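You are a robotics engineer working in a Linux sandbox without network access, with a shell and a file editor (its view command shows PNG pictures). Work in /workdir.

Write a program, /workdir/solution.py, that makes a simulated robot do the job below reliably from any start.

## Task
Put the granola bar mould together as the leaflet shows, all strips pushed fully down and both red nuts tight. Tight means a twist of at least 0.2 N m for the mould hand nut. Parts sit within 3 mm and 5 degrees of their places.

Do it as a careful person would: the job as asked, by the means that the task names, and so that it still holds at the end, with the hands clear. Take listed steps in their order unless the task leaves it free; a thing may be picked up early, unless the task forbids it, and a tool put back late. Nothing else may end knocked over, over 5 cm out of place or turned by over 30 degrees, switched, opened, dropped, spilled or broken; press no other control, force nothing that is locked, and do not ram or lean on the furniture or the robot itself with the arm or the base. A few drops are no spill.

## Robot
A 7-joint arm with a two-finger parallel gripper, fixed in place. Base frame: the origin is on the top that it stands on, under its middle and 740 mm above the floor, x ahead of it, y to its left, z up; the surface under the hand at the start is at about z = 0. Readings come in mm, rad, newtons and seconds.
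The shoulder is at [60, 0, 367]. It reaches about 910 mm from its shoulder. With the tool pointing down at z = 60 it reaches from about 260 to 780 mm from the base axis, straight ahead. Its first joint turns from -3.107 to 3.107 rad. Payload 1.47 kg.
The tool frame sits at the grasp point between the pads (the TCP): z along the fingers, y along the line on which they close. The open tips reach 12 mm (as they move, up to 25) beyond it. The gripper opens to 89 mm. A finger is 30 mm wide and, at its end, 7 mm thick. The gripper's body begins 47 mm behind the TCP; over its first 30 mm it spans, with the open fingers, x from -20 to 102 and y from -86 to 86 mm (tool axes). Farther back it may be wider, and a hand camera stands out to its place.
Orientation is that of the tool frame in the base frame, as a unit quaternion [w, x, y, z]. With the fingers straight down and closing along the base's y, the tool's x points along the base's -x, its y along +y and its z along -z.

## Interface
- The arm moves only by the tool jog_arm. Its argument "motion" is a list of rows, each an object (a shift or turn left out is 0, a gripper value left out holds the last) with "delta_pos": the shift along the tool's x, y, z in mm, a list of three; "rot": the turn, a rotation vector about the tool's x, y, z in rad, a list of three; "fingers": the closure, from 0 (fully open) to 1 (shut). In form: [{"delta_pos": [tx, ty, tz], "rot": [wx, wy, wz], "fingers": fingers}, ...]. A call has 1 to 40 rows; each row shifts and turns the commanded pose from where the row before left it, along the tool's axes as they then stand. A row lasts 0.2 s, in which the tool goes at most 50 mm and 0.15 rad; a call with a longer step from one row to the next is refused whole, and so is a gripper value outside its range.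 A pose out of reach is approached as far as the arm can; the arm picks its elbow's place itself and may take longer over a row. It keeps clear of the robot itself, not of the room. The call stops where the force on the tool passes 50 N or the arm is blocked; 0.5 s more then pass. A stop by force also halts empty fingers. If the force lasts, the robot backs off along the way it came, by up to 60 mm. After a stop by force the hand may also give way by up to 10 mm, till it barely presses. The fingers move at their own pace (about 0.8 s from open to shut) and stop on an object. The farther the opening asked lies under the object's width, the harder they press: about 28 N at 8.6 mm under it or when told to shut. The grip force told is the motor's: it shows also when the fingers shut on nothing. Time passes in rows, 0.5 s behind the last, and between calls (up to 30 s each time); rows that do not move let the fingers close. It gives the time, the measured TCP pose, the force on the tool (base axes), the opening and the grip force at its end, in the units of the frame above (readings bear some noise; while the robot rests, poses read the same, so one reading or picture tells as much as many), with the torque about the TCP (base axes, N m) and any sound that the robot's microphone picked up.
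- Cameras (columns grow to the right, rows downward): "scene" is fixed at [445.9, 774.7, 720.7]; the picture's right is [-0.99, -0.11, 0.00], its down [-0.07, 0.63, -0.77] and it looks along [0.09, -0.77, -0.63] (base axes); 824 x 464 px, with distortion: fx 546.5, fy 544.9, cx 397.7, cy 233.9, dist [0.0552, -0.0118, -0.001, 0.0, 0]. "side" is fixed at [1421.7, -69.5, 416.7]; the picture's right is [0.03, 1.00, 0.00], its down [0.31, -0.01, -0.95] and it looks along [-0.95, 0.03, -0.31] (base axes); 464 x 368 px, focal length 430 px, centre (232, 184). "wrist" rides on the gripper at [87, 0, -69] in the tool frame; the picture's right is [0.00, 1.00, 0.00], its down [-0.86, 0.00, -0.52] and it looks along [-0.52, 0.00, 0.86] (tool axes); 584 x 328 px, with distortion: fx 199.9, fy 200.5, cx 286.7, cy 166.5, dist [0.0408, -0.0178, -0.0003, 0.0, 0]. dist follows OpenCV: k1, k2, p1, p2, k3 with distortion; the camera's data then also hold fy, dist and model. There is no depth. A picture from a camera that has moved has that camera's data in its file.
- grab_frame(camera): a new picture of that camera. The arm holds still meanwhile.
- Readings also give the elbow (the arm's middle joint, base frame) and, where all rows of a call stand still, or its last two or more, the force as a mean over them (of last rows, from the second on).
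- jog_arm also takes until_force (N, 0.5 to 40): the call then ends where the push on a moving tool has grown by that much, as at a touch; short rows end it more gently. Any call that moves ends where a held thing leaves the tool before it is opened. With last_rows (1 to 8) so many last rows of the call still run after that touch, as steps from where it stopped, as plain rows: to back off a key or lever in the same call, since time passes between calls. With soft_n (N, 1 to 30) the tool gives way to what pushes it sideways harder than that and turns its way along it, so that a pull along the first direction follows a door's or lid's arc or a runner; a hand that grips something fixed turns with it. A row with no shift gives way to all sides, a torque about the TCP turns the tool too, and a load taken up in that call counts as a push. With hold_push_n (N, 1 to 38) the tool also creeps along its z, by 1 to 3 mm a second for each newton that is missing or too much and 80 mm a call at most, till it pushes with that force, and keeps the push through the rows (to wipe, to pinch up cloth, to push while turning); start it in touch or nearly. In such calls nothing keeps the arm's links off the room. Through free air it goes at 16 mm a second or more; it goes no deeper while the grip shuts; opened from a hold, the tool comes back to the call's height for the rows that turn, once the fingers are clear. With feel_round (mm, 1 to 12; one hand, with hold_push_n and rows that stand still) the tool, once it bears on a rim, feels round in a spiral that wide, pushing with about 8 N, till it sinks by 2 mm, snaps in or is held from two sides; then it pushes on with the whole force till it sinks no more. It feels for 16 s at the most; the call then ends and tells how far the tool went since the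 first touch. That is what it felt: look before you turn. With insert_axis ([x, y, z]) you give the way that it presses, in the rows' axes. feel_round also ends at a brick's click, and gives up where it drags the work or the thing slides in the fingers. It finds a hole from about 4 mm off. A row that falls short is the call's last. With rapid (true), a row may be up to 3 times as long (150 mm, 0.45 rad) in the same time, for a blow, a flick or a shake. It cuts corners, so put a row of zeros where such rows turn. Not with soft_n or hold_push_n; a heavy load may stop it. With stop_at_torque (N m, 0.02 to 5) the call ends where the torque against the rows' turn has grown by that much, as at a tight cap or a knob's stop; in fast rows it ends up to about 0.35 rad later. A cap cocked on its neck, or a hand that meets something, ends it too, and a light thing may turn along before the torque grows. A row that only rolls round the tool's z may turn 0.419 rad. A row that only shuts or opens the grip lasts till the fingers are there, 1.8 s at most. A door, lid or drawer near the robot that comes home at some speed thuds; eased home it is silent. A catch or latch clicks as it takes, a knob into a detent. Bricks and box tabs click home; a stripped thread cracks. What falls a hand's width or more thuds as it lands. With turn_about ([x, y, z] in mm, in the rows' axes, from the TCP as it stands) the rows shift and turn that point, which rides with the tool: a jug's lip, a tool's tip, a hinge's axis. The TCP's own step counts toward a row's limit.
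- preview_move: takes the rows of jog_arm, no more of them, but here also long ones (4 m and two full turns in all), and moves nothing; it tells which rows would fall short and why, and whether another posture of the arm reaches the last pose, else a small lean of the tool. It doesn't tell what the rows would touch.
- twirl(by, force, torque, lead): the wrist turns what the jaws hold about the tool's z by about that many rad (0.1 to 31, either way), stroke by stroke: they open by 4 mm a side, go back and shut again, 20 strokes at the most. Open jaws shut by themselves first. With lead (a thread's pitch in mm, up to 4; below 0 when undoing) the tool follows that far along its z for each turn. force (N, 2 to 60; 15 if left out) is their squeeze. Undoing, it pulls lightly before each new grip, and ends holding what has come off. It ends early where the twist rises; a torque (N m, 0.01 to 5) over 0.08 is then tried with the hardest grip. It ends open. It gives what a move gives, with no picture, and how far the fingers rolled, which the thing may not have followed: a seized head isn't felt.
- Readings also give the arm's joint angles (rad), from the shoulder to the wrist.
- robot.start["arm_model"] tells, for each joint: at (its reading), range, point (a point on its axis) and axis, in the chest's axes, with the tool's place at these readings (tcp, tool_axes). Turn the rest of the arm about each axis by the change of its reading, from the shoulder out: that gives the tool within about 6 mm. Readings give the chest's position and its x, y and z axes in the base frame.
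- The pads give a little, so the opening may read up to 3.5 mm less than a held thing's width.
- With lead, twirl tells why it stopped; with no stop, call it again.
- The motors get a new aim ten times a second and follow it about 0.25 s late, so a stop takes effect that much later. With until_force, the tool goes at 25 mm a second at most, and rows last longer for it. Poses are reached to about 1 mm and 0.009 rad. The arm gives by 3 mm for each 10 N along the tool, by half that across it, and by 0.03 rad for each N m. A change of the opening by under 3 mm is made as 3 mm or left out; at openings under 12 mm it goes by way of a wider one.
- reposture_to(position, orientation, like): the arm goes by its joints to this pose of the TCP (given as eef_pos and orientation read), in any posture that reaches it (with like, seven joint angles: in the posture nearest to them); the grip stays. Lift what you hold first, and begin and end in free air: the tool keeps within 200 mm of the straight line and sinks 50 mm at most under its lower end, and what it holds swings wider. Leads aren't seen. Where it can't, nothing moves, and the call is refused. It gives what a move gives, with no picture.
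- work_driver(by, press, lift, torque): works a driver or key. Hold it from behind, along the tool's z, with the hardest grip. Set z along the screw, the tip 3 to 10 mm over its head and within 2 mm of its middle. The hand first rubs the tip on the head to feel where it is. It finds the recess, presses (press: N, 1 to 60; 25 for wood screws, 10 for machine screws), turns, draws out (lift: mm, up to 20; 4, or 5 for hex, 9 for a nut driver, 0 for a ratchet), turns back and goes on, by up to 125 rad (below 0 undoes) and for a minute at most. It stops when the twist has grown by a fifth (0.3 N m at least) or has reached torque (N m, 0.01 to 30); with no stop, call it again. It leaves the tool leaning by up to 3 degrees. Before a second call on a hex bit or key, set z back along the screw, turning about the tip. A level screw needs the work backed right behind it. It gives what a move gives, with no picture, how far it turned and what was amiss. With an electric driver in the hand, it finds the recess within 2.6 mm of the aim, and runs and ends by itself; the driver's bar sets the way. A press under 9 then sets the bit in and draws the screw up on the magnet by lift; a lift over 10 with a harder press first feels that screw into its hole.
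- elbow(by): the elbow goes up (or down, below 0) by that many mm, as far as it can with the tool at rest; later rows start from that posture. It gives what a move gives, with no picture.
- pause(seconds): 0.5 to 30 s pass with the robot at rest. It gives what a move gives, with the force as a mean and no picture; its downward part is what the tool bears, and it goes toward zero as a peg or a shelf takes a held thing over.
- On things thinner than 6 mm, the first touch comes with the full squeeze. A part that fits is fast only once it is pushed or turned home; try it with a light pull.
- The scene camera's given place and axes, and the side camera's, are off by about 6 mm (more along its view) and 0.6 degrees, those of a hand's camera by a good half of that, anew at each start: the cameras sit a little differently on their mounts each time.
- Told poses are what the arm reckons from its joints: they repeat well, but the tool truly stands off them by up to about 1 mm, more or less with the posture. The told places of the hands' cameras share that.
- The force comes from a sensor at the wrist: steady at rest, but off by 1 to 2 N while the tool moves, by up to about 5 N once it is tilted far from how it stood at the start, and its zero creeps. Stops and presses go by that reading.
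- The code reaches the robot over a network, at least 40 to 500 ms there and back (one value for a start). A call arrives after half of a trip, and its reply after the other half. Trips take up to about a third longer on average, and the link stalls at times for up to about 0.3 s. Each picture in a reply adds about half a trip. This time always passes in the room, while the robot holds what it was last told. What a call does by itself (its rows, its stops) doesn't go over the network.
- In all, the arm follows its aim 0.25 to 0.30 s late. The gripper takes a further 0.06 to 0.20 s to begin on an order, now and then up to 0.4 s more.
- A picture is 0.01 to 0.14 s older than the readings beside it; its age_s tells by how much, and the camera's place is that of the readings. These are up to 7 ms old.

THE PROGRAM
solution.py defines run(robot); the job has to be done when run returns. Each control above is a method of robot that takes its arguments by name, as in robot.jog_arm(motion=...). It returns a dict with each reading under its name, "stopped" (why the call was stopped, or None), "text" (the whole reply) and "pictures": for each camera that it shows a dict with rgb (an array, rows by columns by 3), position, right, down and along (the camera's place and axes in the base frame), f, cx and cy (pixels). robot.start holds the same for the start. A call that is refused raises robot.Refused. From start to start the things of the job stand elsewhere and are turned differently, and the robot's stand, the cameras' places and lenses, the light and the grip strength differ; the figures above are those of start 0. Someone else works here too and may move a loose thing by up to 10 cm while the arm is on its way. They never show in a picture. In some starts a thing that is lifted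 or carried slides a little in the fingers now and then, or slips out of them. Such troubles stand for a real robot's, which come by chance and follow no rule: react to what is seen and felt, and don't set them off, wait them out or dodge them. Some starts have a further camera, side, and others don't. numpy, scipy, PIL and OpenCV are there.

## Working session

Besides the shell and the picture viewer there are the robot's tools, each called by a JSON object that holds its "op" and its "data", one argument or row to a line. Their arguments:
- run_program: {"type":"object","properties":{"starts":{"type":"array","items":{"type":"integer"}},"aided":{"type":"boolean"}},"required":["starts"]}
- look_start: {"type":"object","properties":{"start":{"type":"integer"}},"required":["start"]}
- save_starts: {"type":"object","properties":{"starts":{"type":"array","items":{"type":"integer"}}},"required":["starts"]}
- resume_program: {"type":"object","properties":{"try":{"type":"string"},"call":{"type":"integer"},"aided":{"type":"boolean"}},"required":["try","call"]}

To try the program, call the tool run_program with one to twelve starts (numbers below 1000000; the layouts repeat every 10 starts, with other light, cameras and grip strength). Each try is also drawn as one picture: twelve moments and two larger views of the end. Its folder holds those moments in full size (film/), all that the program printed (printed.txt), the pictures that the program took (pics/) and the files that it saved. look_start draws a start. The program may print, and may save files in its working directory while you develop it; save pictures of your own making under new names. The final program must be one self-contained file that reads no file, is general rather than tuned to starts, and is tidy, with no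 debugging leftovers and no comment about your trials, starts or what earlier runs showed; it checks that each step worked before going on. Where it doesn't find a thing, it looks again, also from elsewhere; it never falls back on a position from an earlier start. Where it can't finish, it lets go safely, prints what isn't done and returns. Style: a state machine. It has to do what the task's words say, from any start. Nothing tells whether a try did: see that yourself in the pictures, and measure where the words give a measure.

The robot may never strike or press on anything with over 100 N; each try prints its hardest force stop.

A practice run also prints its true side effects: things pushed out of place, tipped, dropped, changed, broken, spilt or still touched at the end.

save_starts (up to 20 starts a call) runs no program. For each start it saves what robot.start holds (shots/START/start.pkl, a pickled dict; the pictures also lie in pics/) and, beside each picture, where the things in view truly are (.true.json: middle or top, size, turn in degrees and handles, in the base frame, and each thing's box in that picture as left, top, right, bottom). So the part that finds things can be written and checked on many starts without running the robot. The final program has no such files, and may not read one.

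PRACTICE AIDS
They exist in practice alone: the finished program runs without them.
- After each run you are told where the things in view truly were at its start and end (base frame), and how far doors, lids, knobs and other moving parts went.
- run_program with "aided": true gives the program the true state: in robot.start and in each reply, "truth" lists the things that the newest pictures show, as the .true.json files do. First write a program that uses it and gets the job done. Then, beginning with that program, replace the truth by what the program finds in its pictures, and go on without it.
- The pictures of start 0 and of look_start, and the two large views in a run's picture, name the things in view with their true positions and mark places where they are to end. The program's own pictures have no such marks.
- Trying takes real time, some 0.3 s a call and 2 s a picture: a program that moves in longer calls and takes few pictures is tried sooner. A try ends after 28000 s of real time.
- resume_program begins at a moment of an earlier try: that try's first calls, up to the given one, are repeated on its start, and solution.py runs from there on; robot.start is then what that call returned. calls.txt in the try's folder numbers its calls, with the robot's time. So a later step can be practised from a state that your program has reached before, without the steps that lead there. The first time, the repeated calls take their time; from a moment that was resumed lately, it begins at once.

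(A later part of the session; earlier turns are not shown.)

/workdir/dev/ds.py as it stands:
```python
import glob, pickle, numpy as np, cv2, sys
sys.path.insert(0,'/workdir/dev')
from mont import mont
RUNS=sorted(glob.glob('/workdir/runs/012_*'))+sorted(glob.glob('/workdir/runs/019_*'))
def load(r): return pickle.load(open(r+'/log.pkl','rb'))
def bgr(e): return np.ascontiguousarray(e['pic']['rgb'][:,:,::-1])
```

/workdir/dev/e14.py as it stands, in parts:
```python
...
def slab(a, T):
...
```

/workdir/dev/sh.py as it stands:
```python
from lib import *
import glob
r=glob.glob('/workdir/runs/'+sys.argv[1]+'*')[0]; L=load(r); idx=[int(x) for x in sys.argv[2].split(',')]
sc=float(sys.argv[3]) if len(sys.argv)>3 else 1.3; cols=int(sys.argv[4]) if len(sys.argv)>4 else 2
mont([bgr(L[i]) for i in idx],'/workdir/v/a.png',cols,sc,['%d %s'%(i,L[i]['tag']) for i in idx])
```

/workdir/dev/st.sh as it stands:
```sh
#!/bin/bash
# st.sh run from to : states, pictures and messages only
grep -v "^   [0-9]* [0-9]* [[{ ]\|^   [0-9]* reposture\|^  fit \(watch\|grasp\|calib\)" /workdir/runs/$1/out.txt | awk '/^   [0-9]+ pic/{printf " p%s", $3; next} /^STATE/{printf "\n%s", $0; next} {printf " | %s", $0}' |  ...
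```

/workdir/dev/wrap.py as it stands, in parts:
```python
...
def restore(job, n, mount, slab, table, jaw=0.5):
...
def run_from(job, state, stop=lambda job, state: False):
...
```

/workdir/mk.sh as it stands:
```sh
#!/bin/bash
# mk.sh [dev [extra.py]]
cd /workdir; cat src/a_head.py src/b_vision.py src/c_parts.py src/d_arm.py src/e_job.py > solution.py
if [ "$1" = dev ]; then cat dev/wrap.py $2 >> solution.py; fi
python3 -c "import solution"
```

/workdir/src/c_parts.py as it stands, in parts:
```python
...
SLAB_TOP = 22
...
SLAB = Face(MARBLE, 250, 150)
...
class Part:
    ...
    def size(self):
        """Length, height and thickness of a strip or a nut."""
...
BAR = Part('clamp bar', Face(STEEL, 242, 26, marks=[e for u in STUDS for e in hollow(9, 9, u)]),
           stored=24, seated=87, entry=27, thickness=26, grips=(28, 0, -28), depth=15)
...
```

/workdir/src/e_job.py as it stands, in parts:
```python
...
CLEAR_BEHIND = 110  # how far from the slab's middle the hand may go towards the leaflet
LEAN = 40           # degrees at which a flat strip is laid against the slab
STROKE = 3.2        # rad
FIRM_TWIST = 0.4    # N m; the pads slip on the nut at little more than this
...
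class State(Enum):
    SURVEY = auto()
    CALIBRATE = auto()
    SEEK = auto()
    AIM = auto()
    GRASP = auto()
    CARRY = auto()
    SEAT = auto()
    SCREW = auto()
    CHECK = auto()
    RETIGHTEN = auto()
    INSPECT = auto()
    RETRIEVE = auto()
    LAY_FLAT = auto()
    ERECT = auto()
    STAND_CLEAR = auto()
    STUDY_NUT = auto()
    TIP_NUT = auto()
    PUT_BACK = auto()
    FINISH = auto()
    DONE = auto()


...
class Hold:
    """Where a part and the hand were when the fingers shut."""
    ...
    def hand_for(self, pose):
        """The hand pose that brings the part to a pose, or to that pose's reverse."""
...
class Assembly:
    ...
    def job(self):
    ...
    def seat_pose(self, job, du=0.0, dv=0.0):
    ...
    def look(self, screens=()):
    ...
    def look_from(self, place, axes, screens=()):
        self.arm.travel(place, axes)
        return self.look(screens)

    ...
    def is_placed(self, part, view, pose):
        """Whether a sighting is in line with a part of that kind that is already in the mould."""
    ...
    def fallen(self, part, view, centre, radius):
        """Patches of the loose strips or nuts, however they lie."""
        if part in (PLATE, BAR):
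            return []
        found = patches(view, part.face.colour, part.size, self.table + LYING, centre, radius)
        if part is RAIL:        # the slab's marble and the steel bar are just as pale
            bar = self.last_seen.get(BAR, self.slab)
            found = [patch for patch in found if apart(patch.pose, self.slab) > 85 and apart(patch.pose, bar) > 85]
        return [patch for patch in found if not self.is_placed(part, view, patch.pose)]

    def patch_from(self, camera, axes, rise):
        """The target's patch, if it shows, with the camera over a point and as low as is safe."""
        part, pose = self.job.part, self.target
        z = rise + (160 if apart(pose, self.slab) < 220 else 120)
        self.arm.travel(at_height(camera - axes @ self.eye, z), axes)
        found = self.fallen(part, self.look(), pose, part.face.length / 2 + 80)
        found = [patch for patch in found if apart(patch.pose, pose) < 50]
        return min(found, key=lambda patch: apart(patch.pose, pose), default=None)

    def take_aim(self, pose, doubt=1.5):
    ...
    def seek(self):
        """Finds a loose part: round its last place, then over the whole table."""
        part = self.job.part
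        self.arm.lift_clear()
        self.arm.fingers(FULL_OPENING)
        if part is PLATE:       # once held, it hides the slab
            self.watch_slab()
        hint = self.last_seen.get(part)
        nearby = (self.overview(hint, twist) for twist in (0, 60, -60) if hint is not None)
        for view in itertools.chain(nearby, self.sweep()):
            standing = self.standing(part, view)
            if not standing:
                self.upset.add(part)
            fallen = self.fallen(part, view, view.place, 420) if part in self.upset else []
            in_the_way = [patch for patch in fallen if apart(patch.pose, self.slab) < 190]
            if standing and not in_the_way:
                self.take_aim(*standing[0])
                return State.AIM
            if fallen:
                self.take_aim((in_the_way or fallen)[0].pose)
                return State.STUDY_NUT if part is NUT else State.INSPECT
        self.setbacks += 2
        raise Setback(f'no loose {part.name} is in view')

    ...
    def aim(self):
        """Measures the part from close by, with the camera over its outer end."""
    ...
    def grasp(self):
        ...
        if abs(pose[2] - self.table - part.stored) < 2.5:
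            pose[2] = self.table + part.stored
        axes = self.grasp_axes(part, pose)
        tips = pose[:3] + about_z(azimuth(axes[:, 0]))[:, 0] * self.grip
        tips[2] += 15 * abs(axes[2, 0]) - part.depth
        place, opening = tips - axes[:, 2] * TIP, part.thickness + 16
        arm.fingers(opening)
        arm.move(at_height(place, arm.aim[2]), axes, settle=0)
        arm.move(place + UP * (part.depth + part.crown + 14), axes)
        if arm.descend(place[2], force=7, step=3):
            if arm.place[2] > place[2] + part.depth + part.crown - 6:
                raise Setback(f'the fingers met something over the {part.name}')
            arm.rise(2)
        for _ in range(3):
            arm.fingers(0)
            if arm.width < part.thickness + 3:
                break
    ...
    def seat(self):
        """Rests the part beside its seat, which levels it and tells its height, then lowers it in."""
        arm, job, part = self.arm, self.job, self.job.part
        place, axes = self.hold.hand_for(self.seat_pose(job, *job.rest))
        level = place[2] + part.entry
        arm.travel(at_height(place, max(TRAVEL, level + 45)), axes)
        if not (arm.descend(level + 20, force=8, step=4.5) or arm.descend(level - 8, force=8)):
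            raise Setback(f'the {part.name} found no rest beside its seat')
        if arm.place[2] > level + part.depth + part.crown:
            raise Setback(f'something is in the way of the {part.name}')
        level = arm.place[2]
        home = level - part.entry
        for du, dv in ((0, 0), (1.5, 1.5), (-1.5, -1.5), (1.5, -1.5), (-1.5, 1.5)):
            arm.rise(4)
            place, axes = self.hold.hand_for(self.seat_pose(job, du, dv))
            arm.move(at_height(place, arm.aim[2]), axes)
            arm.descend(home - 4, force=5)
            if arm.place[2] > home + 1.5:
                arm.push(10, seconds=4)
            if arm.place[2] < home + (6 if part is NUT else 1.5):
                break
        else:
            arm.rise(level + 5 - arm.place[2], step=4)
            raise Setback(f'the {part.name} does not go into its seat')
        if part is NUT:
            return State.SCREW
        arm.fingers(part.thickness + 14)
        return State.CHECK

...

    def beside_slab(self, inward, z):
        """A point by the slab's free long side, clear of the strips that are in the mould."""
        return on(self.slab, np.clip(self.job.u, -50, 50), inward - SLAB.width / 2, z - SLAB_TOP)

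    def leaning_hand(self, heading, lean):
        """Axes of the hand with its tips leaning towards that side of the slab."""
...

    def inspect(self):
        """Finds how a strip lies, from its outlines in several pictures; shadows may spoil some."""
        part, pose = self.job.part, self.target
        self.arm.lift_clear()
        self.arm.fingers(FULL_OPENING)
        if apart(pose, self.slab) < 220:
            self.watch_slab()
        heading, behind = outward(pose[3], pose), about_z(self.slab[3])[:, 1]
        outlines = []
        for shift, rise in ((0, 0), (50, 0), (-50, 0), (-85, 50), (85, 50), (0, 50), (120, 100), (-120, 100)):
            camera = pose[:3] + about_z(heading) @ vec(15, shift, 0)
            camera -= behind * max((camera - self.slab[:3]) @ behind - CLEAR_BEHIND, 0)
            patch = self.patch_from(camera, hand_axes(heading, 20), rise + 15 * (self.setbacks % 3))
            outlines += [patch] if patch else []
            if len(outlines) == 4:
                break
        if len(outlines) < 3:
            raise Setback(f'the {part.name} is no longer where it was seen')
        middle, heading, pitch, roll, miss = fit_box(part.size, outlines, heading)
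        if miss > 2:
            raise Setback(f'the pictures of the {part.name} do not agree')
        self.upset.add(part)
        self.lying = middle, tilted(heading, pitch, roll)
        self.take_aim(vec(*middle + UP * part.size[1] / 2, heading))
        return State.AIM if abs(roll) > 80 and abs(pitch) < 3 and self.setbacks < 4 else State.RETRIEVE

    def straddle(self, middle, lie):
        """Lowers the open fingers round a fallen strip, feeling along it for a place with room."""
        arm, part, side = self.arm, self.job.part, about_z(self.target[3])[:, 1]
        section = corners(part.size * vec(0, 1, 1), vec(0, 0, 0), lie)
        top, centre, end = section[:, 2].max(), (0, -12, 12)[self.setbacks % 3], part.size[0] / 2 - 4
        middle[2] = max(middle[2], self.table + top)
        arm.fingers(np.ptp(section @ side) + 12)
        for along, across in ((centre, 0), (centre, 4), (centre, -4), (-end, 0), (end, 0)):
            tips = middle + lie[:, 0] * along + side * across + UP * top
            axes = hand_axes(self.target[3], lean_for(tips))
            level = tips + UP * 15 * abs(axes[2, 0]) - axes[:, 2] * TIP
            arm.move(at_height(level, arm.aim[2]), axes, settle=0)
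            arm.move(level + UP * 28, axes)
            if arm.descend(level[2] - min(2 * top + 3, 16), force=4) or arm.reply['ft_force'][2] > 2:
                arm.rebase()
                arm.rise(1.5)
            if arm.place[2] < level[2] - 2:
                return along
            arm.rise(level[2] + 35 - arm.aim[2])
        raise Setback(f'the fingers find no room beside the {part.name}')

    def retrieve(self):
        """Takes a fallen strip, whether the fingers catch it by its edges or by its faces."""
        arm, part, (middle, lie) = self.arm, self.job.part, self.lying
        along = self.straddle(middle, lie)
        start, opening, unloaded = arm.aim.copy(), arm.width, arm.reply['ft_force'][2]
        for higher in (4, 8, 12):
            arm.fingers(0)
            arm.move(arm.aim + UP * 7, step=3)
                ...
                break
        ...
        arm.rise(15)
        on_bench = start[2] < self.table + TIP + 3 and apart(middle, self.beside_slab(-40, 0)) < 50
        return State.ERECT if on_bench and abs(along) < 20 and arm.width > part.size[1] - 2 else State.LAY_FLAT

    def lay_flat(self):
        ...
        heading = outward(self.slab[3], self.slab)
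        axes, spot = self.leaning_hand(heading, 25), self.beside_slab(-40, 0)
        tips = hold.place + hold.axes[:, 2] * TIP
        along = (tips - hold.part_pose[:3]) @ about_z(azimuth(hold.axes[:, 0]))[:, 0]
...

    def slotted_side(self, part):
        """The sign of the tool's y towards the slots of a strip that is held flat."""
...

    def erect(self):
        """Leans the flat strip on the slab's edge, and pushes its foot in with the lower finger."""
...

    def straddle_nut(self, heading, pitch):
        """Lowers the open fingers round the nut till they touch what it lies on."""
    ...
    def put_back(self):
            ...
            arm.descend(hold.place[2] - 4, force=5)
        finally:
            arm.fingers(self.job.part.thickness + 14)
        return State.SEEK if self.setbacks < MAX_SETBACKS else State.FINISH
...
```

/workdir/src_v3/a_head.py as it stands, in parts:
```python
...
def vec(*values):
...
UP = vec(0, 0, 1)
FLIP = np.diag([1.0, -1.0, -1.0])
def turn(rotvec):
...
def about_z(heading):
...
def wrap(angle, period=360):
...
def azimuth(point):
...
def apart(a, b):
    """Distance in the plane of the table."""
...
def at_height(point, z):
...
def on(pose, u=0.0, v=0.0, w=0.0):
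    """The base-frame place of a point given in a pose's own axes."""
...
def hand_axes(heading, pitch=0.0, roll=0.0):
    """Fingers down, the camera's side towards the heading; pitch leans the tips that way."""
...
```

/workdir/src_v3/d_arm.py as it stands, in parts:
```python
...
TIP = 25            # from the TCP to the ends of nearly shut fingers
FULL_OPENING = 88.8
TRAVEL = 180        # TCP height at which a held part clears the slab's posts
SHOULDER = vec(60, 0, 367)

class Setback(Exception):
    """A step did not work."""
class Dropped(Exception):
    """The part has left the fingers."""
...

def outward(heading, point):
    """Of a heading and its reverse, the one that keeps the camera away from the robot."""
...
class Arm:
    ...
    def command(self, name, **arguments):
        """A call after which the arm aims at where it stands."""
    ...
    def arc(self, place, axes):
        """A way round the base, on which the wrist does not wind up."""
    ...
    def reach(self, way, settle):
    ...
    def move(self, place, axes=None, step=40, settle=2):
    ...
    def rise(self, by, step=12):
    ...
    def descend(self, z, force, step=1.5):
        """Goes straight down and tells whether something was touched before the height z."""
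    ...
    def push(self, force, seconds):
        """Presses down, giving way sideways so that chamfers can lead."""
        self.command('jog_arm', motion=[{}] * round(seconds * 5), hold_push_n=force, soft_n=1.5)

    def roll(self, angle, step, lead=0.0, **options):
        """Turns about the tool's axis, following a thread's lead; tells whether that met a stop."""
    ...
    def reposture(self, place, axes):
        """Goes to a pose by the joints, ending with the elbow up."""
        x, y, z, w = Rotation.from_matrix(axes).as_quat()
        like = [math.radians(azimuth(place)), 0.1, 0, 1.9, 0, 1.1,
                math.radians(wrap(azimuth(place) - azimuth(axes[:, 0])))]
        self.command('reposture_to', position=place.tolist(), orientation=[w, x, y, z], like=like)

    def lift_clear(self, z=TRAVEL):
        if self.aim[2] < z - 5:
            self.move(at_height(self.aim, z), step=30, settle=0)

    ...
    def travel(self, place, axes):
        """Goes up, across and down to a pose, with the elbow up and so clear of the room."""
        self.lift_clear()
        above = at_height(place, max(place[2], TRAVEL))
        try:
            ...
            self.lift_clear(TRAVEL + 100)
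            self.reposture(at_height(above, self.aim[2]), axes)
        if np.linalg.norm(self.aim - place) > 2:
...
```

```bash
cd /workdir; rm -rf src_v4; cp -r src src_v4; python3 - <<'EOF'
import re
p='src/e_job.py'; s=open(p).read()
a=s.index('    def erect(self):'); b=s.index('    def straddle_nut(')
s=s[:a]+'''    def flip(self):
        """Stands the strip on the lower pad with the fingers pointing up, where it tips onto its face."""
        arm, part = self.arm, self.job.part
        foot = self.slotted_side(part) * (1 if part.crosswise else -1)
        heading = outward(self.slab[3], self.slab) + 90 * foot
        arm.lift_clear(FLIP_HEIGHT)
        arm.reposture(self.bench(FLIP_HEIGHT), hand_axes(heading, 0, -FLIP_ROLL * foot))
        arm.fingers(part.size[1] + 7)
        self.robot.pause(seconds=0.5)
        arm.fingers(0)
        if arm.width < part.thickness - 2:
            raise Dropped()
        arm.held_width = arm.width
        arm.reposture(self.bench(FLIP_HEIGHT), hand_axes(outward(self.slab[3], self.slab)))
        return State.STAND if arm.width < part.thickness + 2 else State.LAY_FLAT

    def stand(self):
        """Lets the strip, now held by its faces, slide down between the pads onto its foot."""
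        arm, part = self.arm, self.job.part
        arm.move(self.bench(TIP + 45))
        if not arm.descend(self.table + TIP - 4, force=4):
            raise Setback(f'the {part.name} found nothing to stand on')
        arm.rise(1.5)
        for opening in (part.thickness + 8, 0, part.thickness + 14):
            arm.fingers(opening)
        self.take_aim(vec(*self.bench(part.size[1]), self.slab[3]))
        arm.rise(45, step=5)
        arm.lift_clear()
        arm.fingers(FULL_OPENING)
        return State.AIM

'''+s[b:]
a=s.index('    def beside_slab('); b=s.index('    def inspect(')
s=s[:a]+'''    def bench(self, height):
        """A point over the bare table by the slab's free long side."""
        return on(self.slab, 0, -SLAB.width / 2 - 40, height - SLAB_TOP)

'''+s[b:]
s=s.replace("apart(middle, self.beside_slab(-40, 0)) < 50","apart(middle, self.bench(0)) < 80")
s=s.replace("return State.ERECT if on_bench and abs(along) < 20","return State.FLIP if on_bench and abs(along) < 10")
s=s.replace("""        axes, spot = self.leaning_hand(heading, 25), self.beside_slab(-40, 0)
""","""        axes, spot = turn(about_z(self.slab[3])[:, 0] * math.radians(25)) @ hand_axes(heading), self.bench(0)
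""")
s=s.replace("    ERECT = auto()\n    STAND_CLEAR = auto()\n","    FLIP = auto()\n    STAND = auto()\n")
s=s.replace("LEAN = 40           # degrees at which a flat strip is laid against the slab\n","FLIP_HEIGHT = 290\nFLIP_ROLL = 117     # degrees from straight down\n")
s=s.replace("(0, -12, 12)[self.setbacks % 3]","(0, -6, 6)[self.setbacks % 3]")
s=s.replace("arm.move(level + UP * 28, axes)","arm.move(level + UP * 40, axes)")
s=s.replace("arm.rise(level[2] + 35 - arm.aim[2])","arm.rise(level[2] + 40 - arm.aim[2])")
s=s.replace("arm.move(place + UP * (part.depth + part.crown + 14), axes)","arm.move(place + UP * (part.depth + part.crown + 35), axes)")
s=s.replace("""            arm.rise(4)
            place, axes = self.hold.hand_for(self.seat_pose(job, du, dv))
            arm.move(at_height(place, arm.aim[2]), axes)
""","""            arm.move(at_height(arm.aim, level + 4), step=8, settle=0)
            place, axes = self.hold.hand_for(self.seat_pose(job, du, dv))
            arm.move(at_height(place, level + 4), axes)
""")
s=s.replace("""        self.arm.travel(at_height(camera - axes @ self.eye, z), axes)
        found = self.fallen(part, self.look(), pose, part.face.length / 2 + 80)
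""","""        view = self.look_from(at_height(camera - axes @ self.eye, z), axes)
        found = self.fallen(part, view, pose, part.face.length / 2 + 80)
""")
s=s.replace("""        self.arm.travel(place, axes)
        return self.look(screens)""","""        self.arm.travel(within_reach(place, axes), axes)
        return self.look(screens)""")
s=s.replace("""            in_the_way = [patch for patch in fallen if apart(patch.pose, self.slab) < 190]
            if standing and not in_the_way:
""","""            in_the_way = [patch for patch in fallen if all(apart(patch.pose, pose) > 15 for pose, _ in standing)
                          and (self.setbacks < 4 or apart(patch.pose, self.slab) < 190)]
            if standing and not in_the_way:
""")
open(p,'w').write(s)
p='src/d_arm.py'; s=open(p).read()
s=s.replace('''def outward(''','''def within_reach(place, axes):
    """The place, drawn in towards the base as far as the arm's length asks."""
    wrist = place - axes[:, 2] * 247
    excess = apart(wrist, SHOULDER) - 76 - math.sqrt(max(630 ** 2 - (wrist[2] - SHOULDER[2]) ** 2, 0))
    return place - about_z(azimuth(wrist - SHOULDER))[:, 0] * max(excess, 0)


def outward(''')
s=s.replace("self.move(at_height(self.aim, z), step=30, settle=0)","self.move(within_reach(at_height(self.aim, z), self.aim_axes), step=30, settle=0)")
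s=s.replace("above = at_height(place, max(place[2], TRAVEL))","above = within_reach(at_height(place, max(place[2], TRAVEL)), axes)")
s=s.replace("self.reposture(at_height(above, self.aim[2]), axes)","self.reposture(within_reach(at_height(above, self.aim[2]), axes), axes)")
s=s.replace('''        like = [math.radians(azimuth(place)), 0.1, 0, 1.9, 0, 1.1,
                math.radians(wrap(azimuth(place) - azimuth(axes[:, 0])))]
''','''        bend = float(axes[:, 2] @ about_z(azimuth(place))[:, 1])
        like = [math.radians(azimuth(place)), 0.1, 0, 1.9, 3 * bend, 1.1 + abs(bend),
                math.radians(wrap(azimuth(place) - azimuth(axes[:, 0]) - 195 * bend))]
''')
s=s.replace('''        self.command('jog_arm', motion=[{}] * round(seconds * 5), hold_push_n=force, soft_n=1.5)
''','''        self.command('jog_arm', motion=[{}] * round(seconds * 5), hold_push_n=force, soft_n=1.5)
        self.aim[2] -= GIVE * self.reply['ft_force'][2]
''')
s=s.replace("SHOULDER = vec","GIVE = 0.3          # mm by which the arm yields to each newton along the tool\nSHOULDER = vec")
open(p,'w').write(s)
EOF
cat > dev/x5.py <<'EOF'
# flip practice: resume with a strip held flat
def dev_main(job):
    restore(job, N, MOUNT, SLABP, TABLE)
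    job.arm.held_width = job.arm.width; job.upset.add(job.job.part); job.last_seen[BAR] = vec(270, 40, 24, 0)
    job.hold = Hold(vec(*job.arm.place, 135), job.arm.place.copy(), job.arm.axes.copy())
    f = job.arm.fingers
    def fingers(o):
        f(o)
        if job.robot.state in ('FLIP', 'STAND'): job.look(); job.robot.grab_frame(camera='scene')
    job.arm.fingers = fingers
    run_from(job, State.FLIP, lambda job, state: len(job.placed) > N or job.setbacks > 3)
EOF
cat > dev/x5a.py <<'EOF'
N = 7; MOUNT = (0.87, -0.63, 1.11, -6.21, -1.96, 0.18); SLABP = (463.65, -74.42, 21.5, 135.05); TABLE = -0.5
EOF
./mk.sh dev "dev/x5.py dev/x5a.py"; cd dev; python3 -c "
from lib import *
for foot in (1,-1):
    ax=hand_axes(-45+90*foot,0,-117*foot); print(ax[:,2], ax[:,1]*foot)"
```

```text
[ 0.63 -0.63  0.45] [-0.32  0.32  0.89]
[ 0.63 -0.63  0.45] [-0.32  0.32  0.89]
```

```bash
cd /workdir; sed -i 's/heading = outward(self.slab\[3\], self.slab) + 90 \* foot/heading = outward(self.slab[3], self.slab) - 90 * foot/; s/hand_axes(heading, 0, -FLIP_ROLL \* foot)/hand_axes(heading, 0, FLIP_ROLL * foot)/' src/e_job.py; grep -n "FLIP\b" src/*.py | head; ./mk.sh dev "dev/x5.py dev/x5a.py"; cd dev; python3 -c "
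from lib import *
for foot in (1,-1):
    ax=hand_axes(-45-90*foot,0,117*foot); print(ax[:,2], ax[:,1]*foot)"
```

```text
src/a_head.py:24:FLIP = np.diag([1.0, -1.0, -1.0])
src/a_head.py:68:    return tilted(heading, pitch, roll) @ FLIP
src/a_head.py:73:    heading, dip, roll = Rotation.from_matrix(axes @ FLIP).as_euler('ZYX', degrees=True)
src/e_job.py:30:    FLIP = auto()
src/e_job.py:542:        return State.FLIP if on_bench and abs(along) < 10 and arm.width > part.size[1] - 2 else State.LAY_FLAT
[ 0.63 -0.63  0.45] [ 0.32 -0.32 -0.89]
[ 0.63 -0.63  0.45] [ 0.32 -0.32 -0.89]
```

{"op": "resume_program", "data": {
  "try": "033_start44",
  "call": 909
}}

```text
start 44: the program ran to its end; ended at 1818 s after 101 calls; force stops 0; side effects: mould divider4 is still touched; mould divider6 is still touched; picture: runs/034_start44/film.png
truly, at the start (base frame, mm): end wall middle [779.0, -160.0, 19.0], turned 137.0 degrees; bar divider middle [758.0, -183.0, 19.0], turned 137.0 degrees; end wall middle [736.0, -205.0, 19.0], turned 137.0 degrees; bar divider middle [715.0, -228.0, 19.0], turned 137.0 degrees; bar divider middle [694.0, -250.0, 19.0], turned 137.0 degrees; bar divider middle [673.0, -273.0, 19.0], turned 137.0 degrees; long rail middle [651.0, -296.0, 22.0], turned 137.0 degrees; long rail middle [630.0, -318.0, 22.0], turned 137.0 degrees; long rail middle [609.0, -341.0, 22.0], turned 137.0 degrees; pressing plate middle [303.0, 154.0, 21.0], turned 137.0 degrees; clamp bar middle [216.0, 85.0, 20.0], turned 137.0 degrees; mould hand nut middle [403.0, 195.0, 14.0], turned 137.0 degrees; mould hand nut middle [337.0, 257.0, 14.0], turned 137.0 degrees; bar mould slab middle [463.0, -74.0, 53.0], turned 135.0 degrees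; bar mould fittings tray middle [278.0, 150.0, 8.0], turned 137.0 degrees
truly, at the end (base frame, mm): end wall middle [523.0, -134.0, 37.0], turned -135.0 degrees; bar divider middle [452.0, -62.0, 37.0], turned -135.0 degrees; end wall middle [404.0, -15.0, 37.0], turned -135.0 degrees; bar divider middle [557.0, -4.0, 266.0], turned 131.0 degrees; bar divider middle [428.0, -39.0, 37.0], turned -135.0 degrees; bar divider middle [544.0, 10.0, 271.0], turned 131.0 degrees; long rail middle [463.0, -74.0, 34.0], turned 135.0 degrees; long rail middle [500.0, -37.0, 34.0], turned 135.0 degrees; long rail middle [426.0, -111.0, 34.0], turned 135.0 degrees; pressing plate middle [303.0, 154.0, 21.0], turned 137.0 degrees; clamp bar middle [216.0, 85.0, 20.0], turned 137.0 degrees; mould hand nut middle [403.0, 195.0, 14.0], turned 137.0 degrees; mould hand nut middle [337.0, 257.0, 14.0], turned 137.0 degrees; bar mould slab middle [463.0, -74.0, 53.0], turned 135.0 degrees; bar mould parts tray middle [705.0, -240.0, 7.0], turned 135.0 degrees; bar mould fittings tray middle [278.0, 150.0, 8.0], turned 137.0 degrees
FLIP: it found no way there; nothing moved
FLIP: it found no way there; nothing moved
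FLIP: it found no way there; nothing moved
```

```bash
cd /workdir; cut -c1-180 runs/034_start44/out.txt | head -130
```

```text
STATE FLIP divider call 0 
   1 pic 0
  dips [np.float64(193.34335937499998), np.float64(10.80742187500001)]
   2 9  [568.9, -10.2, 290.5] F [0.4, -0.6, -0.2] Tz 0.01 w 30.0 t 1639.1 J [ 17  10 -20 111   4  59  45]  
FLIP: it found no way there; nothing moved
STATE PUT_BACK divider call 3 
   4 5  [569.1, -10.0, 179.8] F [0.6, -0.8, -0.3] Tz 0.01 w 30.0 t 1641.1 J [ 16  20 -18 118   8  43  42]  
   5 4  [569.4, -10.9, 117.3] F [0.4, -0.8, -0.2] Tz 0.0 w 30.0 t 1642.6 J [ 14  28 -15 119  12  35  40]  
   6 40 {'until_force': 5} [569.8, -10.6, 57.3] F [0.6, -0.7, 0.0] Tz 0.0 w 30.0 t 1651.3 J [ 12  36 -12 118  15  28  37]  
   7 10 {'until_force': 5} [569.8, -10.2, 42.7] F [0.3, -0.8, 0.0] Tz 0.01 w 30.0 t 1654.1 J [ 11  38 -11 117  16  26  37]  
   8 1  [569.8, -10.3, 42.8] F [0.4, -0.9, 0.0] Tz 0.0 w 30.0 t 1655.0 J [ 11  38 -11 117  16  26  37]  
STATE SEEK divider call 8 
   9 5  [569.4, -10.6, 179.3] F [0.4, -0.8, 0.2] Tz 0.0 w 30.0 t 1656.7 J [ 16  20 -17 118   8  43  42]  
   10 1  [569.2, -10.7, 179.0] F [0.2, -0.7, -0.1] Tz 0.01 w 88.8 t 1658.3 J [ 16  20 -17 118   8  43  42]  thud
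   11 4  [568.8, -11.0, 279.3] F [0.2, -0.8, -0.5] Tz 0.01 w 88.8 t 1659.8 J [ 17  11 -19 113   4  58  45]  
   12 11  [449.7, 0.0, 338.8] F [-0.1, -0.3, -0.5] Tz 0.02 w 88.8 t 1662.7 J [ 22 -32 -21 149 -17  42  13]  
   13 pic 1
STATE INSPECT divider call 13 [ 685.6  -188.68   13.5   135.  ]
   14 1  [449.7, 0.1, 338.8] F [-0.1, -0.3, -0.5] Tz 0.02 w 88.8 t 1664.4 J [ 22 -32 -20 149 -17  42  13]  
   15 10  [654.8, -158.6, 180.0] F [0.0, -0.5, 0.0] Tz 0.04 w 88.8 t 1667.1 J [ 10  31 -24 110   2  24  34]  
   16 4  [656.0, -158.7, 135.1] F [0.4, -0.5, -0.2] Tz 0.02 w 88.8 t 1668.6 J [  8  37 -22 110   4  19  34]  
   17 pic 2
   18 2  [655.5, -158.5, 180.2] F [0.5, -0.7, -0.2] Tz 0.01 w 88.8 t 1670.1 J [ 10  31 -24 110   2  25  34]  
   19 4  [691.9, -122.6, 180.7] F [0.3, -0.7, -0.4] Tz 0.03 w 88.8 t 1671.8 J [ 12  36 -24 102   2  29  38]  
   20 4  [691.2, -123.8, 134.8] F [0.1, -0.7, 0.1] Tz 0.05 w 88.8 t 1673.3 J [ 11  41 -22 102   4  24  38]  
   21 pic 3
   22 2  [691.5, -123.3, 179.8] F [0.3, -0.5, -0.5] Tz 0.02 w 88.8 t 1674.7 J [ 12  36 -23 102   2  29  38]  
   23 5  [620.4, -193.0, 180.5] F [0.4, -0.4, -0.2] Tz 0.02 w 88.8 t 1676.5 J [  6  27 -25 116   2  21  30]  
   24 4  [620.7, -193.7, 135.5] F [0.6, -0.3, -0.3] Tz 0.01 w 88.8 t 1678.0 J [  4  33 -22 116   4  16  29]  
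   25 pic 4
   26 2  [620.9, -193.8, 179.6] F [0.5, -0.1, -0.7] Tz 0.01 w 88.8 t 1679.7 J [  6  27 -24 116   2  21  29]  
   27 3  [596.2, -218.7, 185.2] F [0.3, -0.7, 0.1] Tz 0.02 w 88.8 t 1681.0 J [  4  24 -25 120   2  20  26]  
   28 pic 5
  box [ 685.33 -189.35   15.14] [-44.6    1.08  24.58   0.25] [0.33, 0.37, 0.32, 0.27]
STATE RETRIEVE divider call 28 
   29 1  [596.2, -218.7, 185.3] F [0.3, -0.7, 0.0] Tz 0.02 w 41.3 t 1683.2 J [  4  24 -25 120   2  20  26]  
   30 3  [681.9, -184.8, 184.8] F [0.8, -0.7, 0.0] Tz 0.01 w 41.3 t 1684.5 J [ -6  45 -15  77  12  60  22]  
   31 5  [681.1, -185.6, 88.6] F [0.5, -0.7, -0.3] Tz 0.02 w 41.3 t 1686.2 J [ -7  53 -13  79  14  49  21]  
   32 38 {'until_force': 4} [681.5, -185.6, 31.2] F [0.2, -0.6, -0.2] Tz 0.01 w 41.3 t 1694.5 J [ -8  60 -12  76  14  45  21]  
   33 1  [681.4, -185.5, 31.2] F [0.2, -0.4, 0.1] Tz 0.02 w 28.8 t 1695.8 J [ -8  60 -12  76  14  45  21]  
   34 5  [680.9, -185.6, 38.3] F [0.2, -0.5, -0.3] Tz 0.0 w 28.8 t 1697.5 J [ -8  59 -12  77  14  45  21]  
   35 2  [681.2, -185.8, 53.4] F [0.2, -0.6, -0.3] Tz 0.01 w 28.8 t 1698.6 J [ -8  57 -12  78  14  46  21]  
STATE LAY_FLAT divider call 35 
   36 5  [681.1, -185.4, 178.1] F [0.2, -0.6, -0.2] Tz 0.0 w 28.8 t 1700.3 J [ -7  45 -14  78  12  59  22]  
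   37 9  [548.3, 18.1, 179.2] F [1.0, -1.2, -0.3] Tz -0.1 w 28.8 t 1702.9 J [ 26  31 -20 102  -5  69  54]  
   38 5  [547.5, 18.9, 71.6] F [0.8, -1.5, -0.8] Tz -0.09 w 28.8 t 1704.5 J [ 24  43 -18 102  -3  57  56]  
   39 27 {'until_force': 4} [547.3, 18.5, 31.2] F [1.0, -1.4, 0.7] Tz -0.12 w 28.8 t 1709.7 J [ 23  48 -17 101  -2  53  56] stopped in row 22: the force on the tool changed by as m
   40 1  [547.1, 18.3, 34.9] F [0.9, -1.4, -0.5] Tz -0.1 w 28.8 t 1710.7 J [ 23  48 -17 101  -2  53  56]  
   41 1  [547.4, 18.3, 34.8] F [0.8, -1.5, -0.5] Tz -0.1 w 37.7 t 1712.0 J [ 23  48 -17 101  -2  53  56]  
   42 5  [547.1, 18.3, 64.7] F [0.7, -1.4, -0.2] Tz -0.09 w 37.7 t 1713.7 J [ 24  44 -18 102  -3  56  56]  
STATE INSPECT divider call 42 [544.9    6.97  13.5  -44.95]
   43 4  [546.8, 17.7, 179.4] F [1.1, -1.2, -0.6] Tz -0.1 w 37.7 t 1715.2 J [ 26  31 -20 102  -6  69  54]  
   44 1  [547.1, 18.5, 179.5] F [0.5, -1.3, -0.1] Tz -0.08 w 88.8 t 1716.7 J [ 26  31 -20 102  -6  69  54]  
   45 17  [455.0, -82.5, 189.7] F [0.3, -0.8, -0.1] Tz 0.01 w 88.8 t 1720.8 J [  8   1 -20 142   0  38 -57]  
   46 pic 6
  fit watch_slab [463.64 -74.46  21.49 135.01] [1.   0.1  0.92 0.68] 
   47 16  [515.7, 36.8, 189.5] F [0.1, -0.5, -0.1] Tz 0.03 w 88.8 t 1725.1 J [ 22   6 -14 140 -34  27  83]  
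   48 pic 7
   49 4  [551.2, 72.6, 189.7] F [0.5, -0.7, -0.1] Tz 0.02 w 88.8 t 1726.9 J [ 23  12 -11 131 -30  30  83]  
   50 pic 8
   51 5  [480.1, 2.2, 189.7] F [0.3, -0.5, -0.2] Tz 0.01 w 88.8 t 1729.0 J [ 19  -1 -16 148 -38  25  81]  
   52 pic 9
   53 4  [454.9, -22.9, 240.1] F [0.5, -0.6, -0.7] Tz 0.02 w 88.8 t 1730.9 J [ 18 -15 -17 151 -35  34  74]  
   54 pic 10
  box [554.22  -2.7   11.32] [-45.47  -2.29  17.11   1.1 ] [0.16, 0.19, 0.15, 0.13]
STATE RETRIEVE divider call 54 
   55 1  [454.7, -23.1, 239.7] F [0.6, -0.5, -0.4] Tz 0.02 w 42.0 t 1732.9 J [ 18 -14 -17 151 -35  34  74]  
   56 3  [558.4, -6.2, 240.2] F [0.2, -0.6, -0.3] Tz 0.01 w 42.0 t 1734.3 J [ 20  12 -22 118   6  51  41]  
   57 6  [558.2, -7.1, 82.6] F [0.3, -0.7, -0.2] Tz 0.01 w 42.0 t 1736.2 J [ 17  32 -17 121  18  30  32]  
   58 38 {'until_force': 4} [558.6, -6.8, 25.7] F [0.2, -0.6, 0.1] Tz 0.0 w 42.0 t 1744.5 J [ 14  40 -13 119  21  24  30]  
   59 1  [558.7, -6.9, 25.8] F [0.4, -0.7, 0.0] Tz 0.01 w 30.0 t 1746.3 J [ 14  40 -13 119  21  24  30]  
   60 5  [558.7, -6.8, 32.9] F [0.2, -1.1, -0.7] Tz 0.0 w 30.0 t 1748.0 J [ 14  39 -14 119  21  24  30]  
   61 2  [558.5, -6.7, 47.5] F [0.1, -0.8, -0.5] Tz 0.0 w 30.0 t 1749.2 J [ 15  37 -15 120  20  26  30]  
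STATE FLIP divider call 61 
   62 pic 11
  dips [np.float64(173.523828125), np.float64(93.25156249999999)]
   63 9  [558.2, -7.7, 289.0] F [-0.1, -0.7, -0.6] Tz 0.01 w 30.0 t 1751.9 J [ 22   8 -24 114   4  58  42]  
FLIP: it found no way there; nothing moved
STATE PUT_BACK divider call 64 
   65 5  [557.8, -7.5, 178.5] F [0.1, -0.3, -0.5] Tz 0.01 w 30.0 t 1754.0 J [ 20  19 -21 121  10  42  38]  
   66 5  [558.8, -6.9, 96.5] F [0.6, -0.9, -0.6] Tz 0.0 w 30.0 t 1755.7 J [ 19  30 -19 121  18  32  32]  
   67 40 {'until_force': 5} [559.5, -6.7, 36.3] F [0.0, -0.9, -0.6] Tz 0.01 w 30.0 t 1764.4 J [ 15  39 -14 119  22  25  29]  
   68 10 {'until_force': 5} [559.2, -6.7, 26.0] F [0.2, -0.9, -0.8] Tz 0.0 w 30.0 t 1767.1 J [ 14  40 -14 119  22  24  29] stopped in row 10: the force on the tool changed by as mu
   69 1  [559.2, -6.7, 26.0] F [0.1, -0.9, -0.3] Tz 0.01 w 30.0 t 1768.0 J [ 14  40 -14 119  22  24  29]  
STATE SEEK divider call 69 
   70 6  [558.8, -6.5, 180.3] F [0.3, -0.7, -0.4] Tz 0.0 w 30.0 t 1769.9 J [ 21  19 -23 121  11  42  37]  
   71 1  [559.0, -6.8, 180.6] F [0.3, -0.9, 0.1] Tz 0.0 w 88.3 t 1771.4 J [ 21  19 -23 121  11  42  37]  thud
   72 4  [558.3, -6.6, 280.5] F [0.4, -0.9, -0.3] Tz -0.01 w 88.3 t 1773.1 J [ 23   9 -25 115   4  57  42]  
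   73 11  [503.2, -1.9, 339.7] F [0.1, -0.3, -0.5] Tz 0.03 w 88.3 t 1776.1 J [ 25 -21 -24 140 -14  39  10]  
   74 pic 12
STATE INSPECT divider call 74 [550.43   2.37  13.5  131.42]
   75 1  [503.2, -1.9, 339.7] F [0.1, -0.3, -0.4] Tz 0.03 w 88.3 t 1777.6 J [ 25 -20 -24 140 -14  39  10]  
   76 11  [455.2, -83.1, 190.2] F [0.1, -0.6, 0.0] Tz 0.01 w 88.3 t 1780.5 J [ 33   1 -45 141   1  38 -58]  
   77 pic 13
  fit watch_slab [463.49 -74.38  21.49 135.03] [1.   0.1  0.95 0.76] 
   78 17  [523.2, 34.3, 180.5] F [0.3, -0.7, -0.4] Tz 0.02 w 88.3 t 1784.9 J [ 65  14 -56 139 -14  23  72]  
   79 3  [523.0, 34.4, 159.8] F [0.2, -0.5, 0.0] Tz 0.03 w 88.3 t 1786.2 J [ 61  18 -52 140 -10  19  70]  
   80 pic 14
   81 1  [522.3, 34.3, 180.2] F [0.4, -0.9, -0.4] Tz 0.03 w 88.3 t 1787.5 J [ 65  14 -56 139 -14  23  72]  
   82 4  [559.8, 67.7, 180.2] F [0.4, -1.1, -0.4] Tz 0.04 w 88.3 t 1789.0 J [ 60  21 -48 130  -6  27  69]  
   83 3  [559.8, 67.6, 159.9] F [0.3, -0.6, -0.1] Tz 0.03 w 88.3 t 1790.3 J [ 57  24 -45 130  -3  23  68]  
   84 pic 15
   85 1  [559.5, 67.3, 180.0] F [0.4, -0.7, -1.0] Tz 0.01 w 88.3 t 1791.5 J [ 60  21 -48 130  -6  26  69]  
   86 5  [485.6, 0.9, 179.9] F [0.5, -0.8, -0.1] Tz 0.03 w 88.3 t 1793.2 J [ 73   5 -69 147 -32  22  81]  
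   87 3  [485.2, 1.3, 159.5] F [0.1, -0.7, -0.2] Tz 0.03 w 88.3 t 1794.6 J [ 67  11 -63 148 -23  17  76]  
   88 pic 16
   89 1  [485.6, 1.5, 180.5] F [0.3, -0.9, -0.7] Tz 0.03 w 88.3 t 1795.8 J [ 74   5 -70 147 -31  23  81]  
   90 4  [458.8, -22.6, 210.3] F [0.7, -0.6, -0.1] Tz 0.0 w 88.3 t 1797.3 J [ 69 -20 -68 149 -58  40  95]  
   91 pic 17
  box [546.11   7.17  10.49] [-49.18   1.37  20.33   1.23] [0.21, 0.22, 0.19, 0.16]
STATE RETRIEVE divider call 91 
   92 1  [458.9, -22.6, 210.3] F [0.6, -0.7, -0.1] Tz 0.01 w 41.3 t 1799.3 J [ 69 -20 -68 149 -58  40  95]  
   93 3  [545.9, 7.5, 210.1] F [0.4, -0.9, -0.1] Tz 0.0 w 41.3 t 1800.6 J [ 118  -30 -112  120  -35   53   74]  
   94 6  [546.6, 7.6, 82.6] F [0.0, -1.1, -0.3] Tz 0.01 w 41.3 t 1802.5 J [ 131  -43 -131  121  -53   41   85]  
   95 38 {'until_force': 4} [546.5, 7.5, 25.9] F [0.1, -0.7, -0.2] Tz 0.01 w 41.3 t 1810.8 J [ 137  -50 -138  118  -59   36   89]  
   96 1  [546.5, 7.4, 26.1] F [0.1, -0.7, -0.2] Tz 0.02 w 30.0 t 1812.2 J [ 137  -50 -138  118  -59   36   89]  
   97 5  [546.0, 7.3, 32.7] F [0.7, -0.8, -0.4] Tz 0.01 w 30.0 t 1813.9 J [ 136  -49 -138  118  -58   37   89]  
   98 2  [546.2, 7.1, 47.8] F [0.2, -1.0, -0.5] Tz 0.01 w 30.0 t 1815.0 J [ 135  -47 -135  119  -57   38   88]  
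STATE FLIP divider call 98 
   99 pic 18
  dips [np.float64(0.616406249999983), np.float64(93.719140625)]
   100 9  [545.9, 8.2, 289.7] F [0.5, -0.6, -0.9] Tz 0.01 w 30.0 t 1818.0 J [ 108  -23 -100  116  -26   63   69]  
FLIP: it found no way there; nothing moved
```

```bash
cd /workdir; python3 - <<'EOF'
p='src/e_job.py'; s=open(p).read()
a=s.index('    def flip(self):'); b=s.index('    def stand(self):')
s=s[:a]+'''    def flip(self):
        """Stands the strip on the lower pad with the fingers pointing up, where it tips onto its face."""
        arm, part, place = self.arm, self.job.part, self.bench(FLIP_HEIGHT)
        heading = azimuth(place) + 45
        spin = math.pi if (self.slotted_side(part) > 0) == part.crosswise else 0.0    # foot downwards
        arm.lift_clear(FLIP_HEIGHT)
        arm.travel(place, hand_axes(heading))
        try:
            arm.reach(arm.arc(place, hand_axes(heading, 0, -FLIP_ROLL)), settle=0)
            arm.roll(-spin, step=0.2)
            arm.fingers(part.size[1] + 7)
            self.robot.pause(seconds=0.5)
            arm.fingers(0)
            arm.held_width = max(arm.width, part.thickness + 1)
            arm.roll(spin, step=0.2)
        finally:
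            arm.reach(arm.arc(place, hand_axes(heading)), settle=0)
        return State.STAND if arm.width < part.thickness + 2 else State.LAY_FLAT

'''+s[b:]
s=s.replace("        arm.move(self.bench(TIP + 45))\n","        arm.travel(self.bench(TIP + 45), hand_axes(outward(self.slab[3], self.slab)))\n")
s=s.replace("""        finally:
            arm.fingers(self.job.part.thickness + 14)""","""        finally:
            arm.fingers(arm.width + 14)""")
s=s.replace("""        return [patch for patch in found if not self.is_placed(part, view, patch.pose)]
""","""        found = [patch for patch in found if not self.is_placed(part, view, patch.pose)]
        return sorted(found, key=lambda patch: apart(patch.pose, self.slab) > 190)
""")
open(p,'w').write(s)
p='src/d_arm.py'; s=open(p).read()
s=s.replace('''        bend = float(axes[:, 2] @ about_z(azimuth(place))[:, 1])
        like = [math.radians(azimuth(place)), 0.1, 0, 1.9, 3 * bend, 1.1 + abs(bend),
                math.radians(wrap(azimuth(place) - azimuth(axes[:, 0]) - 195 * bend))]
''','''        like = [math.radians(azimuth(place)), 0.1, 0, 1.9, 0, 1.1,
                math.radians(wrap(azimuth(place) - azimuth(axes[:, 0])))]
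''')
open(p,'w').write(s)
p='src/a_head.py'; s=open(p).read()
s=s.replace('FLIP','UPSIDE_DOWN')
open(p,'w').write(s)
EOF
./mk.sh dev "dev/x5.py dev/x5a.py"; cd dev; python3 -c "
from lib import *
ax=hand_axes(45,0,-117); print(ax[:,2], ax[:,1])"
```

```text
[ 0.63 -0.63  0.45] [-0.32  0.32  0.89]
```

{"op": "resume_program", "data": {
  "try": "033_start44",
  "call": 909
}}

```text
start 44: the program ran to its end; ended at 1852 s after 123 calls; force stops 0; side effects: mould divider4 on the floor; picture: runs/035_start44/film.png
truly, at the start (base frame, mm): end wall middle [779.0, -160.0, 19.0], turned 137.0 degrees; bar divider middle [758.0, -183.0, 19.0], turned 137.0 degrees; end wall middle [736.0, -205.0, 19.0], turned 137.0 degrees; bar divider middle [715.0, -228.0, 19.0], turned 137.0 degrees; bar divider middle [694.0, -250.0, 19.0], turned 137.0 degrees; bar divider middle [673.0, -273.0, 19.0], turned 137.0 degrees; long rail middle [651.0, -296.0, 22.0], turned 137.0 degrees; long rail middle [630.0, -318.0, 22.0], turned 137.0 degrees; long rail middle [609.0, -341.0, 22.0], turned 137.0 degrees; pressing plate middle [303.0, 154.0, 21.0], turned 137.0 degrees; clamp bar middle [216.0, 85.0, 20.0], turned 137.0 degrees; mould hand nut middle [403.0, 195.0, 14.0], turned 137.0 degrees; mould hand nut middle [337.0, 257.0, 14.0], turned 137.0 degrees; bar mould slab middle [463.0, -74.0, 53.0], turned 135.0 degrees; bar mould fittings tray middle [278.0, 150.0, 8.0], turned 137.0 degrees
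truly, at the end (base frame, mm): end wall middle [523.0, -134.0, 37.0], turned -135.0 degrees; bar divider middle [452.0, -63.0, 37.0], turned -135.0 degrees; end wall middle [404.0, -15.0, 37.0], turned -135.0 degrees; bar divider middle [907.0, -72.0, -737.0], turned 114.0 degrees; bar divider middle [428.0, -39.0, 37.0], turned -135.0 degrees; bar divider middle [474.0, -86.0, 37.0], turned -135.0 degrees; long rail middle [463.0, -75.0, 34.0], turned 135.0 degrees; long rail middle [500.0, -38.0, 34.0], turned 135.0 degrees; long rail middle [427.0, -112.0, 34.0], turned 135.0 degrees; pressing plate middle [303.0, 154.0, 21.0], turned 137.0 degrees; clamp bar middle [216.0, 85.0, 20.0], turned 137.0 degrees; mould hand nut middle [403.0, 195.0, 14.0], turned 137.0 degrees; mould hand nut middle [337.0, 257.0, 14.0], turned 137.0 degrees; bar mould slab middle [463.0, -74.0, 53.0], turned 135.0 degrees; bar mould leaflet middle [303.0, -283.0, 133.0], turned 133.0 degrees; bar mould parts tray middle [705.0, -240.0, 7.0], turned 135.0 degrees
divider: slipped out of the fingers in FLIP
```

```bash
cd /workdir; cut -c1-180 runs/035_start44/out.txt | head -24; dev/st.sh 035_start44; cd dev; python3 sh.py 035_start44 0,1,2,3,4,5 1.2 2
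```

```text
STATE FLIP divider call 0 
   1 pic 0
  dips [np.float64(181.050390625), np.float64(9.762890625000004)]
   2 9  [568.9, -10.2, 290.5] F [0.4, -0.6, -0.2] Tz 0.01 w 30.0 t 1639.1 J [ 17  10 -20 111   4  59  45]  
   3 14  [543.9, 6.7, 290.5] F [0.3, -0.9, -0.1] Tz 0.0 w 30.0 t 1642.7 J [ 13   5 -12 118   1  58 -46]  
   4 15  [544.5, 7.4, 289.3] F [1.9, 0.3, -1.3] Tz -0.26 w 30.0 t 1646.5 J [  31   36    0  135 -109  115   81]  
   5 16  [544.2, 6.5, 289.8] F [1.4, 0.3, -0.9] Tz -0.21 w 30.0 t 1650.5 J [  43   37  -12  135 -105  108  -97]  
   6 1  [544.3, 6.9, 289.4] F [1.7, 0.5, -1.2] Tz -0.25 w 37.2 t 1652.2 J [  43   37  -11  135 -105  108  -97]  
   7 pic 1
   8 pic 2
   9 pause  [544.3, 6.9, 289.4] F [1.8, 0.4, -1.1] Tz -0.25 w 37.2 t 1654.0 J [  43   37  -11  135 -105  108  -97]  thud, thud
   10 1  [544.3, 6.9, 289.4] F [1.8, 0.5, -1.0] Tz -0.26 w 0.0 t 1655.6 J [  43   37  -11  135 -105  108  -97]  
   11 pic 3
   12 pic 4
   13 16  [544.6, 7.0, 289.8] F [1.5, 0.4, -1.2] Tz -0.22 w 0.0 t 1660.0 J [  31   36    0  135 -109  114   81]  
   14 15  [545.0, 6.7, 290.1] F [0.4, -0.8, 0.0] Tz 0.0 w 0.0 t 1663.7 J [ 13   5 -12 117   1  58 -46]  
divider: slipped out of the fingers in FLIP
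STATE SEEK divider call 14 
   15 1  [544.6, 6.9, 289.9] F [0.3, -0.5, -0.1] Tz 0.01 w 88.8 t 1665.7 J [ 13   5 -12 117   1  58 -46]  
   16 11  [494.7, 6.2, 340.3] F [0.1, -0.1, -0.2] Tz 0.02 w 88.8 t 1668.6 J [  7 -21  -6 142  -4  38   3]  
   17 pic 5
STATE INSPECT divider call 17 [ 687.34 -190.46   13.5   135.  ]
   18 1  [494.8, 6.0, 340.3] F [0.1, -0.1, -0.1] Tz 0.02 w 88.8 t 1670.5 J [  7 -21  -6 142  -4  38   3]  
   19 10  [658.0, -160.8, 179.8] F [0.3, -0.7, -0.3] Tz 0.03 w 88.8 t 1673.2 J [ -1  30 -13 109 -11  25  43]  
1: 
2: FLIP divider call 0 p0 | dips [(181.050390625), (9.762890625000004)] p1 p2 | 9 pause [544.3, 6.9, 289.4] F [1.8, 0.4, -1.1] Tz -0.25 w 37.2 t 1654.0 J [ 43 37 -11 135 -105 108 -97] thud, thud p3 p4 | divider: s
3: SEEK divider call 14 p5
4: INSPECT divider call 17 [ 687.34 -190.46 13.5 135. ] p6 p7 p8 p9 | box [ 685.37 -189.19 14.67] [-44.71 1.65 25.5 0.29] [0.32, 0.37, 0.31, 0.27]
5: RETRIEVE divider call 32 
6: LAY_FLAT divider call 39 
7: INSPECT divider call 46 [544.9 6.97 13.5 -44.95] p10 p11 p12 p13 p14 | box [545.36 6.36 5.03] [-44.21 -0.09 5.24 0.32] [0.18, 0.19, 0.17, 0.15]
8: RETRIEVE divider call 58 
9: FLIP divider call 66 p15 | dips [(0.05351562500001705), (148.78124999999997)] p16 p17 | 75 pause [544.1, 6.7, 289.0] F [2.0, 0.2, -1.2] Tz -0.23 w 37.2 t 1769.8 J [ 24 37 7 136 -111 118 80] p18 p19
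10: STAND divider call 80 p20 p21 p22 p23 p24 p25 p26 p27
11: AIM divider call 98 [544.87 7.06 29.5 135.04] p28
12: GRASP divider call 100 [542.22 8.71 29.49 135.32] p29
13: CARRY divider call 107 p30
14: SEAT divider call 110 
15: CHECK divider call 117 | divider is in place
```

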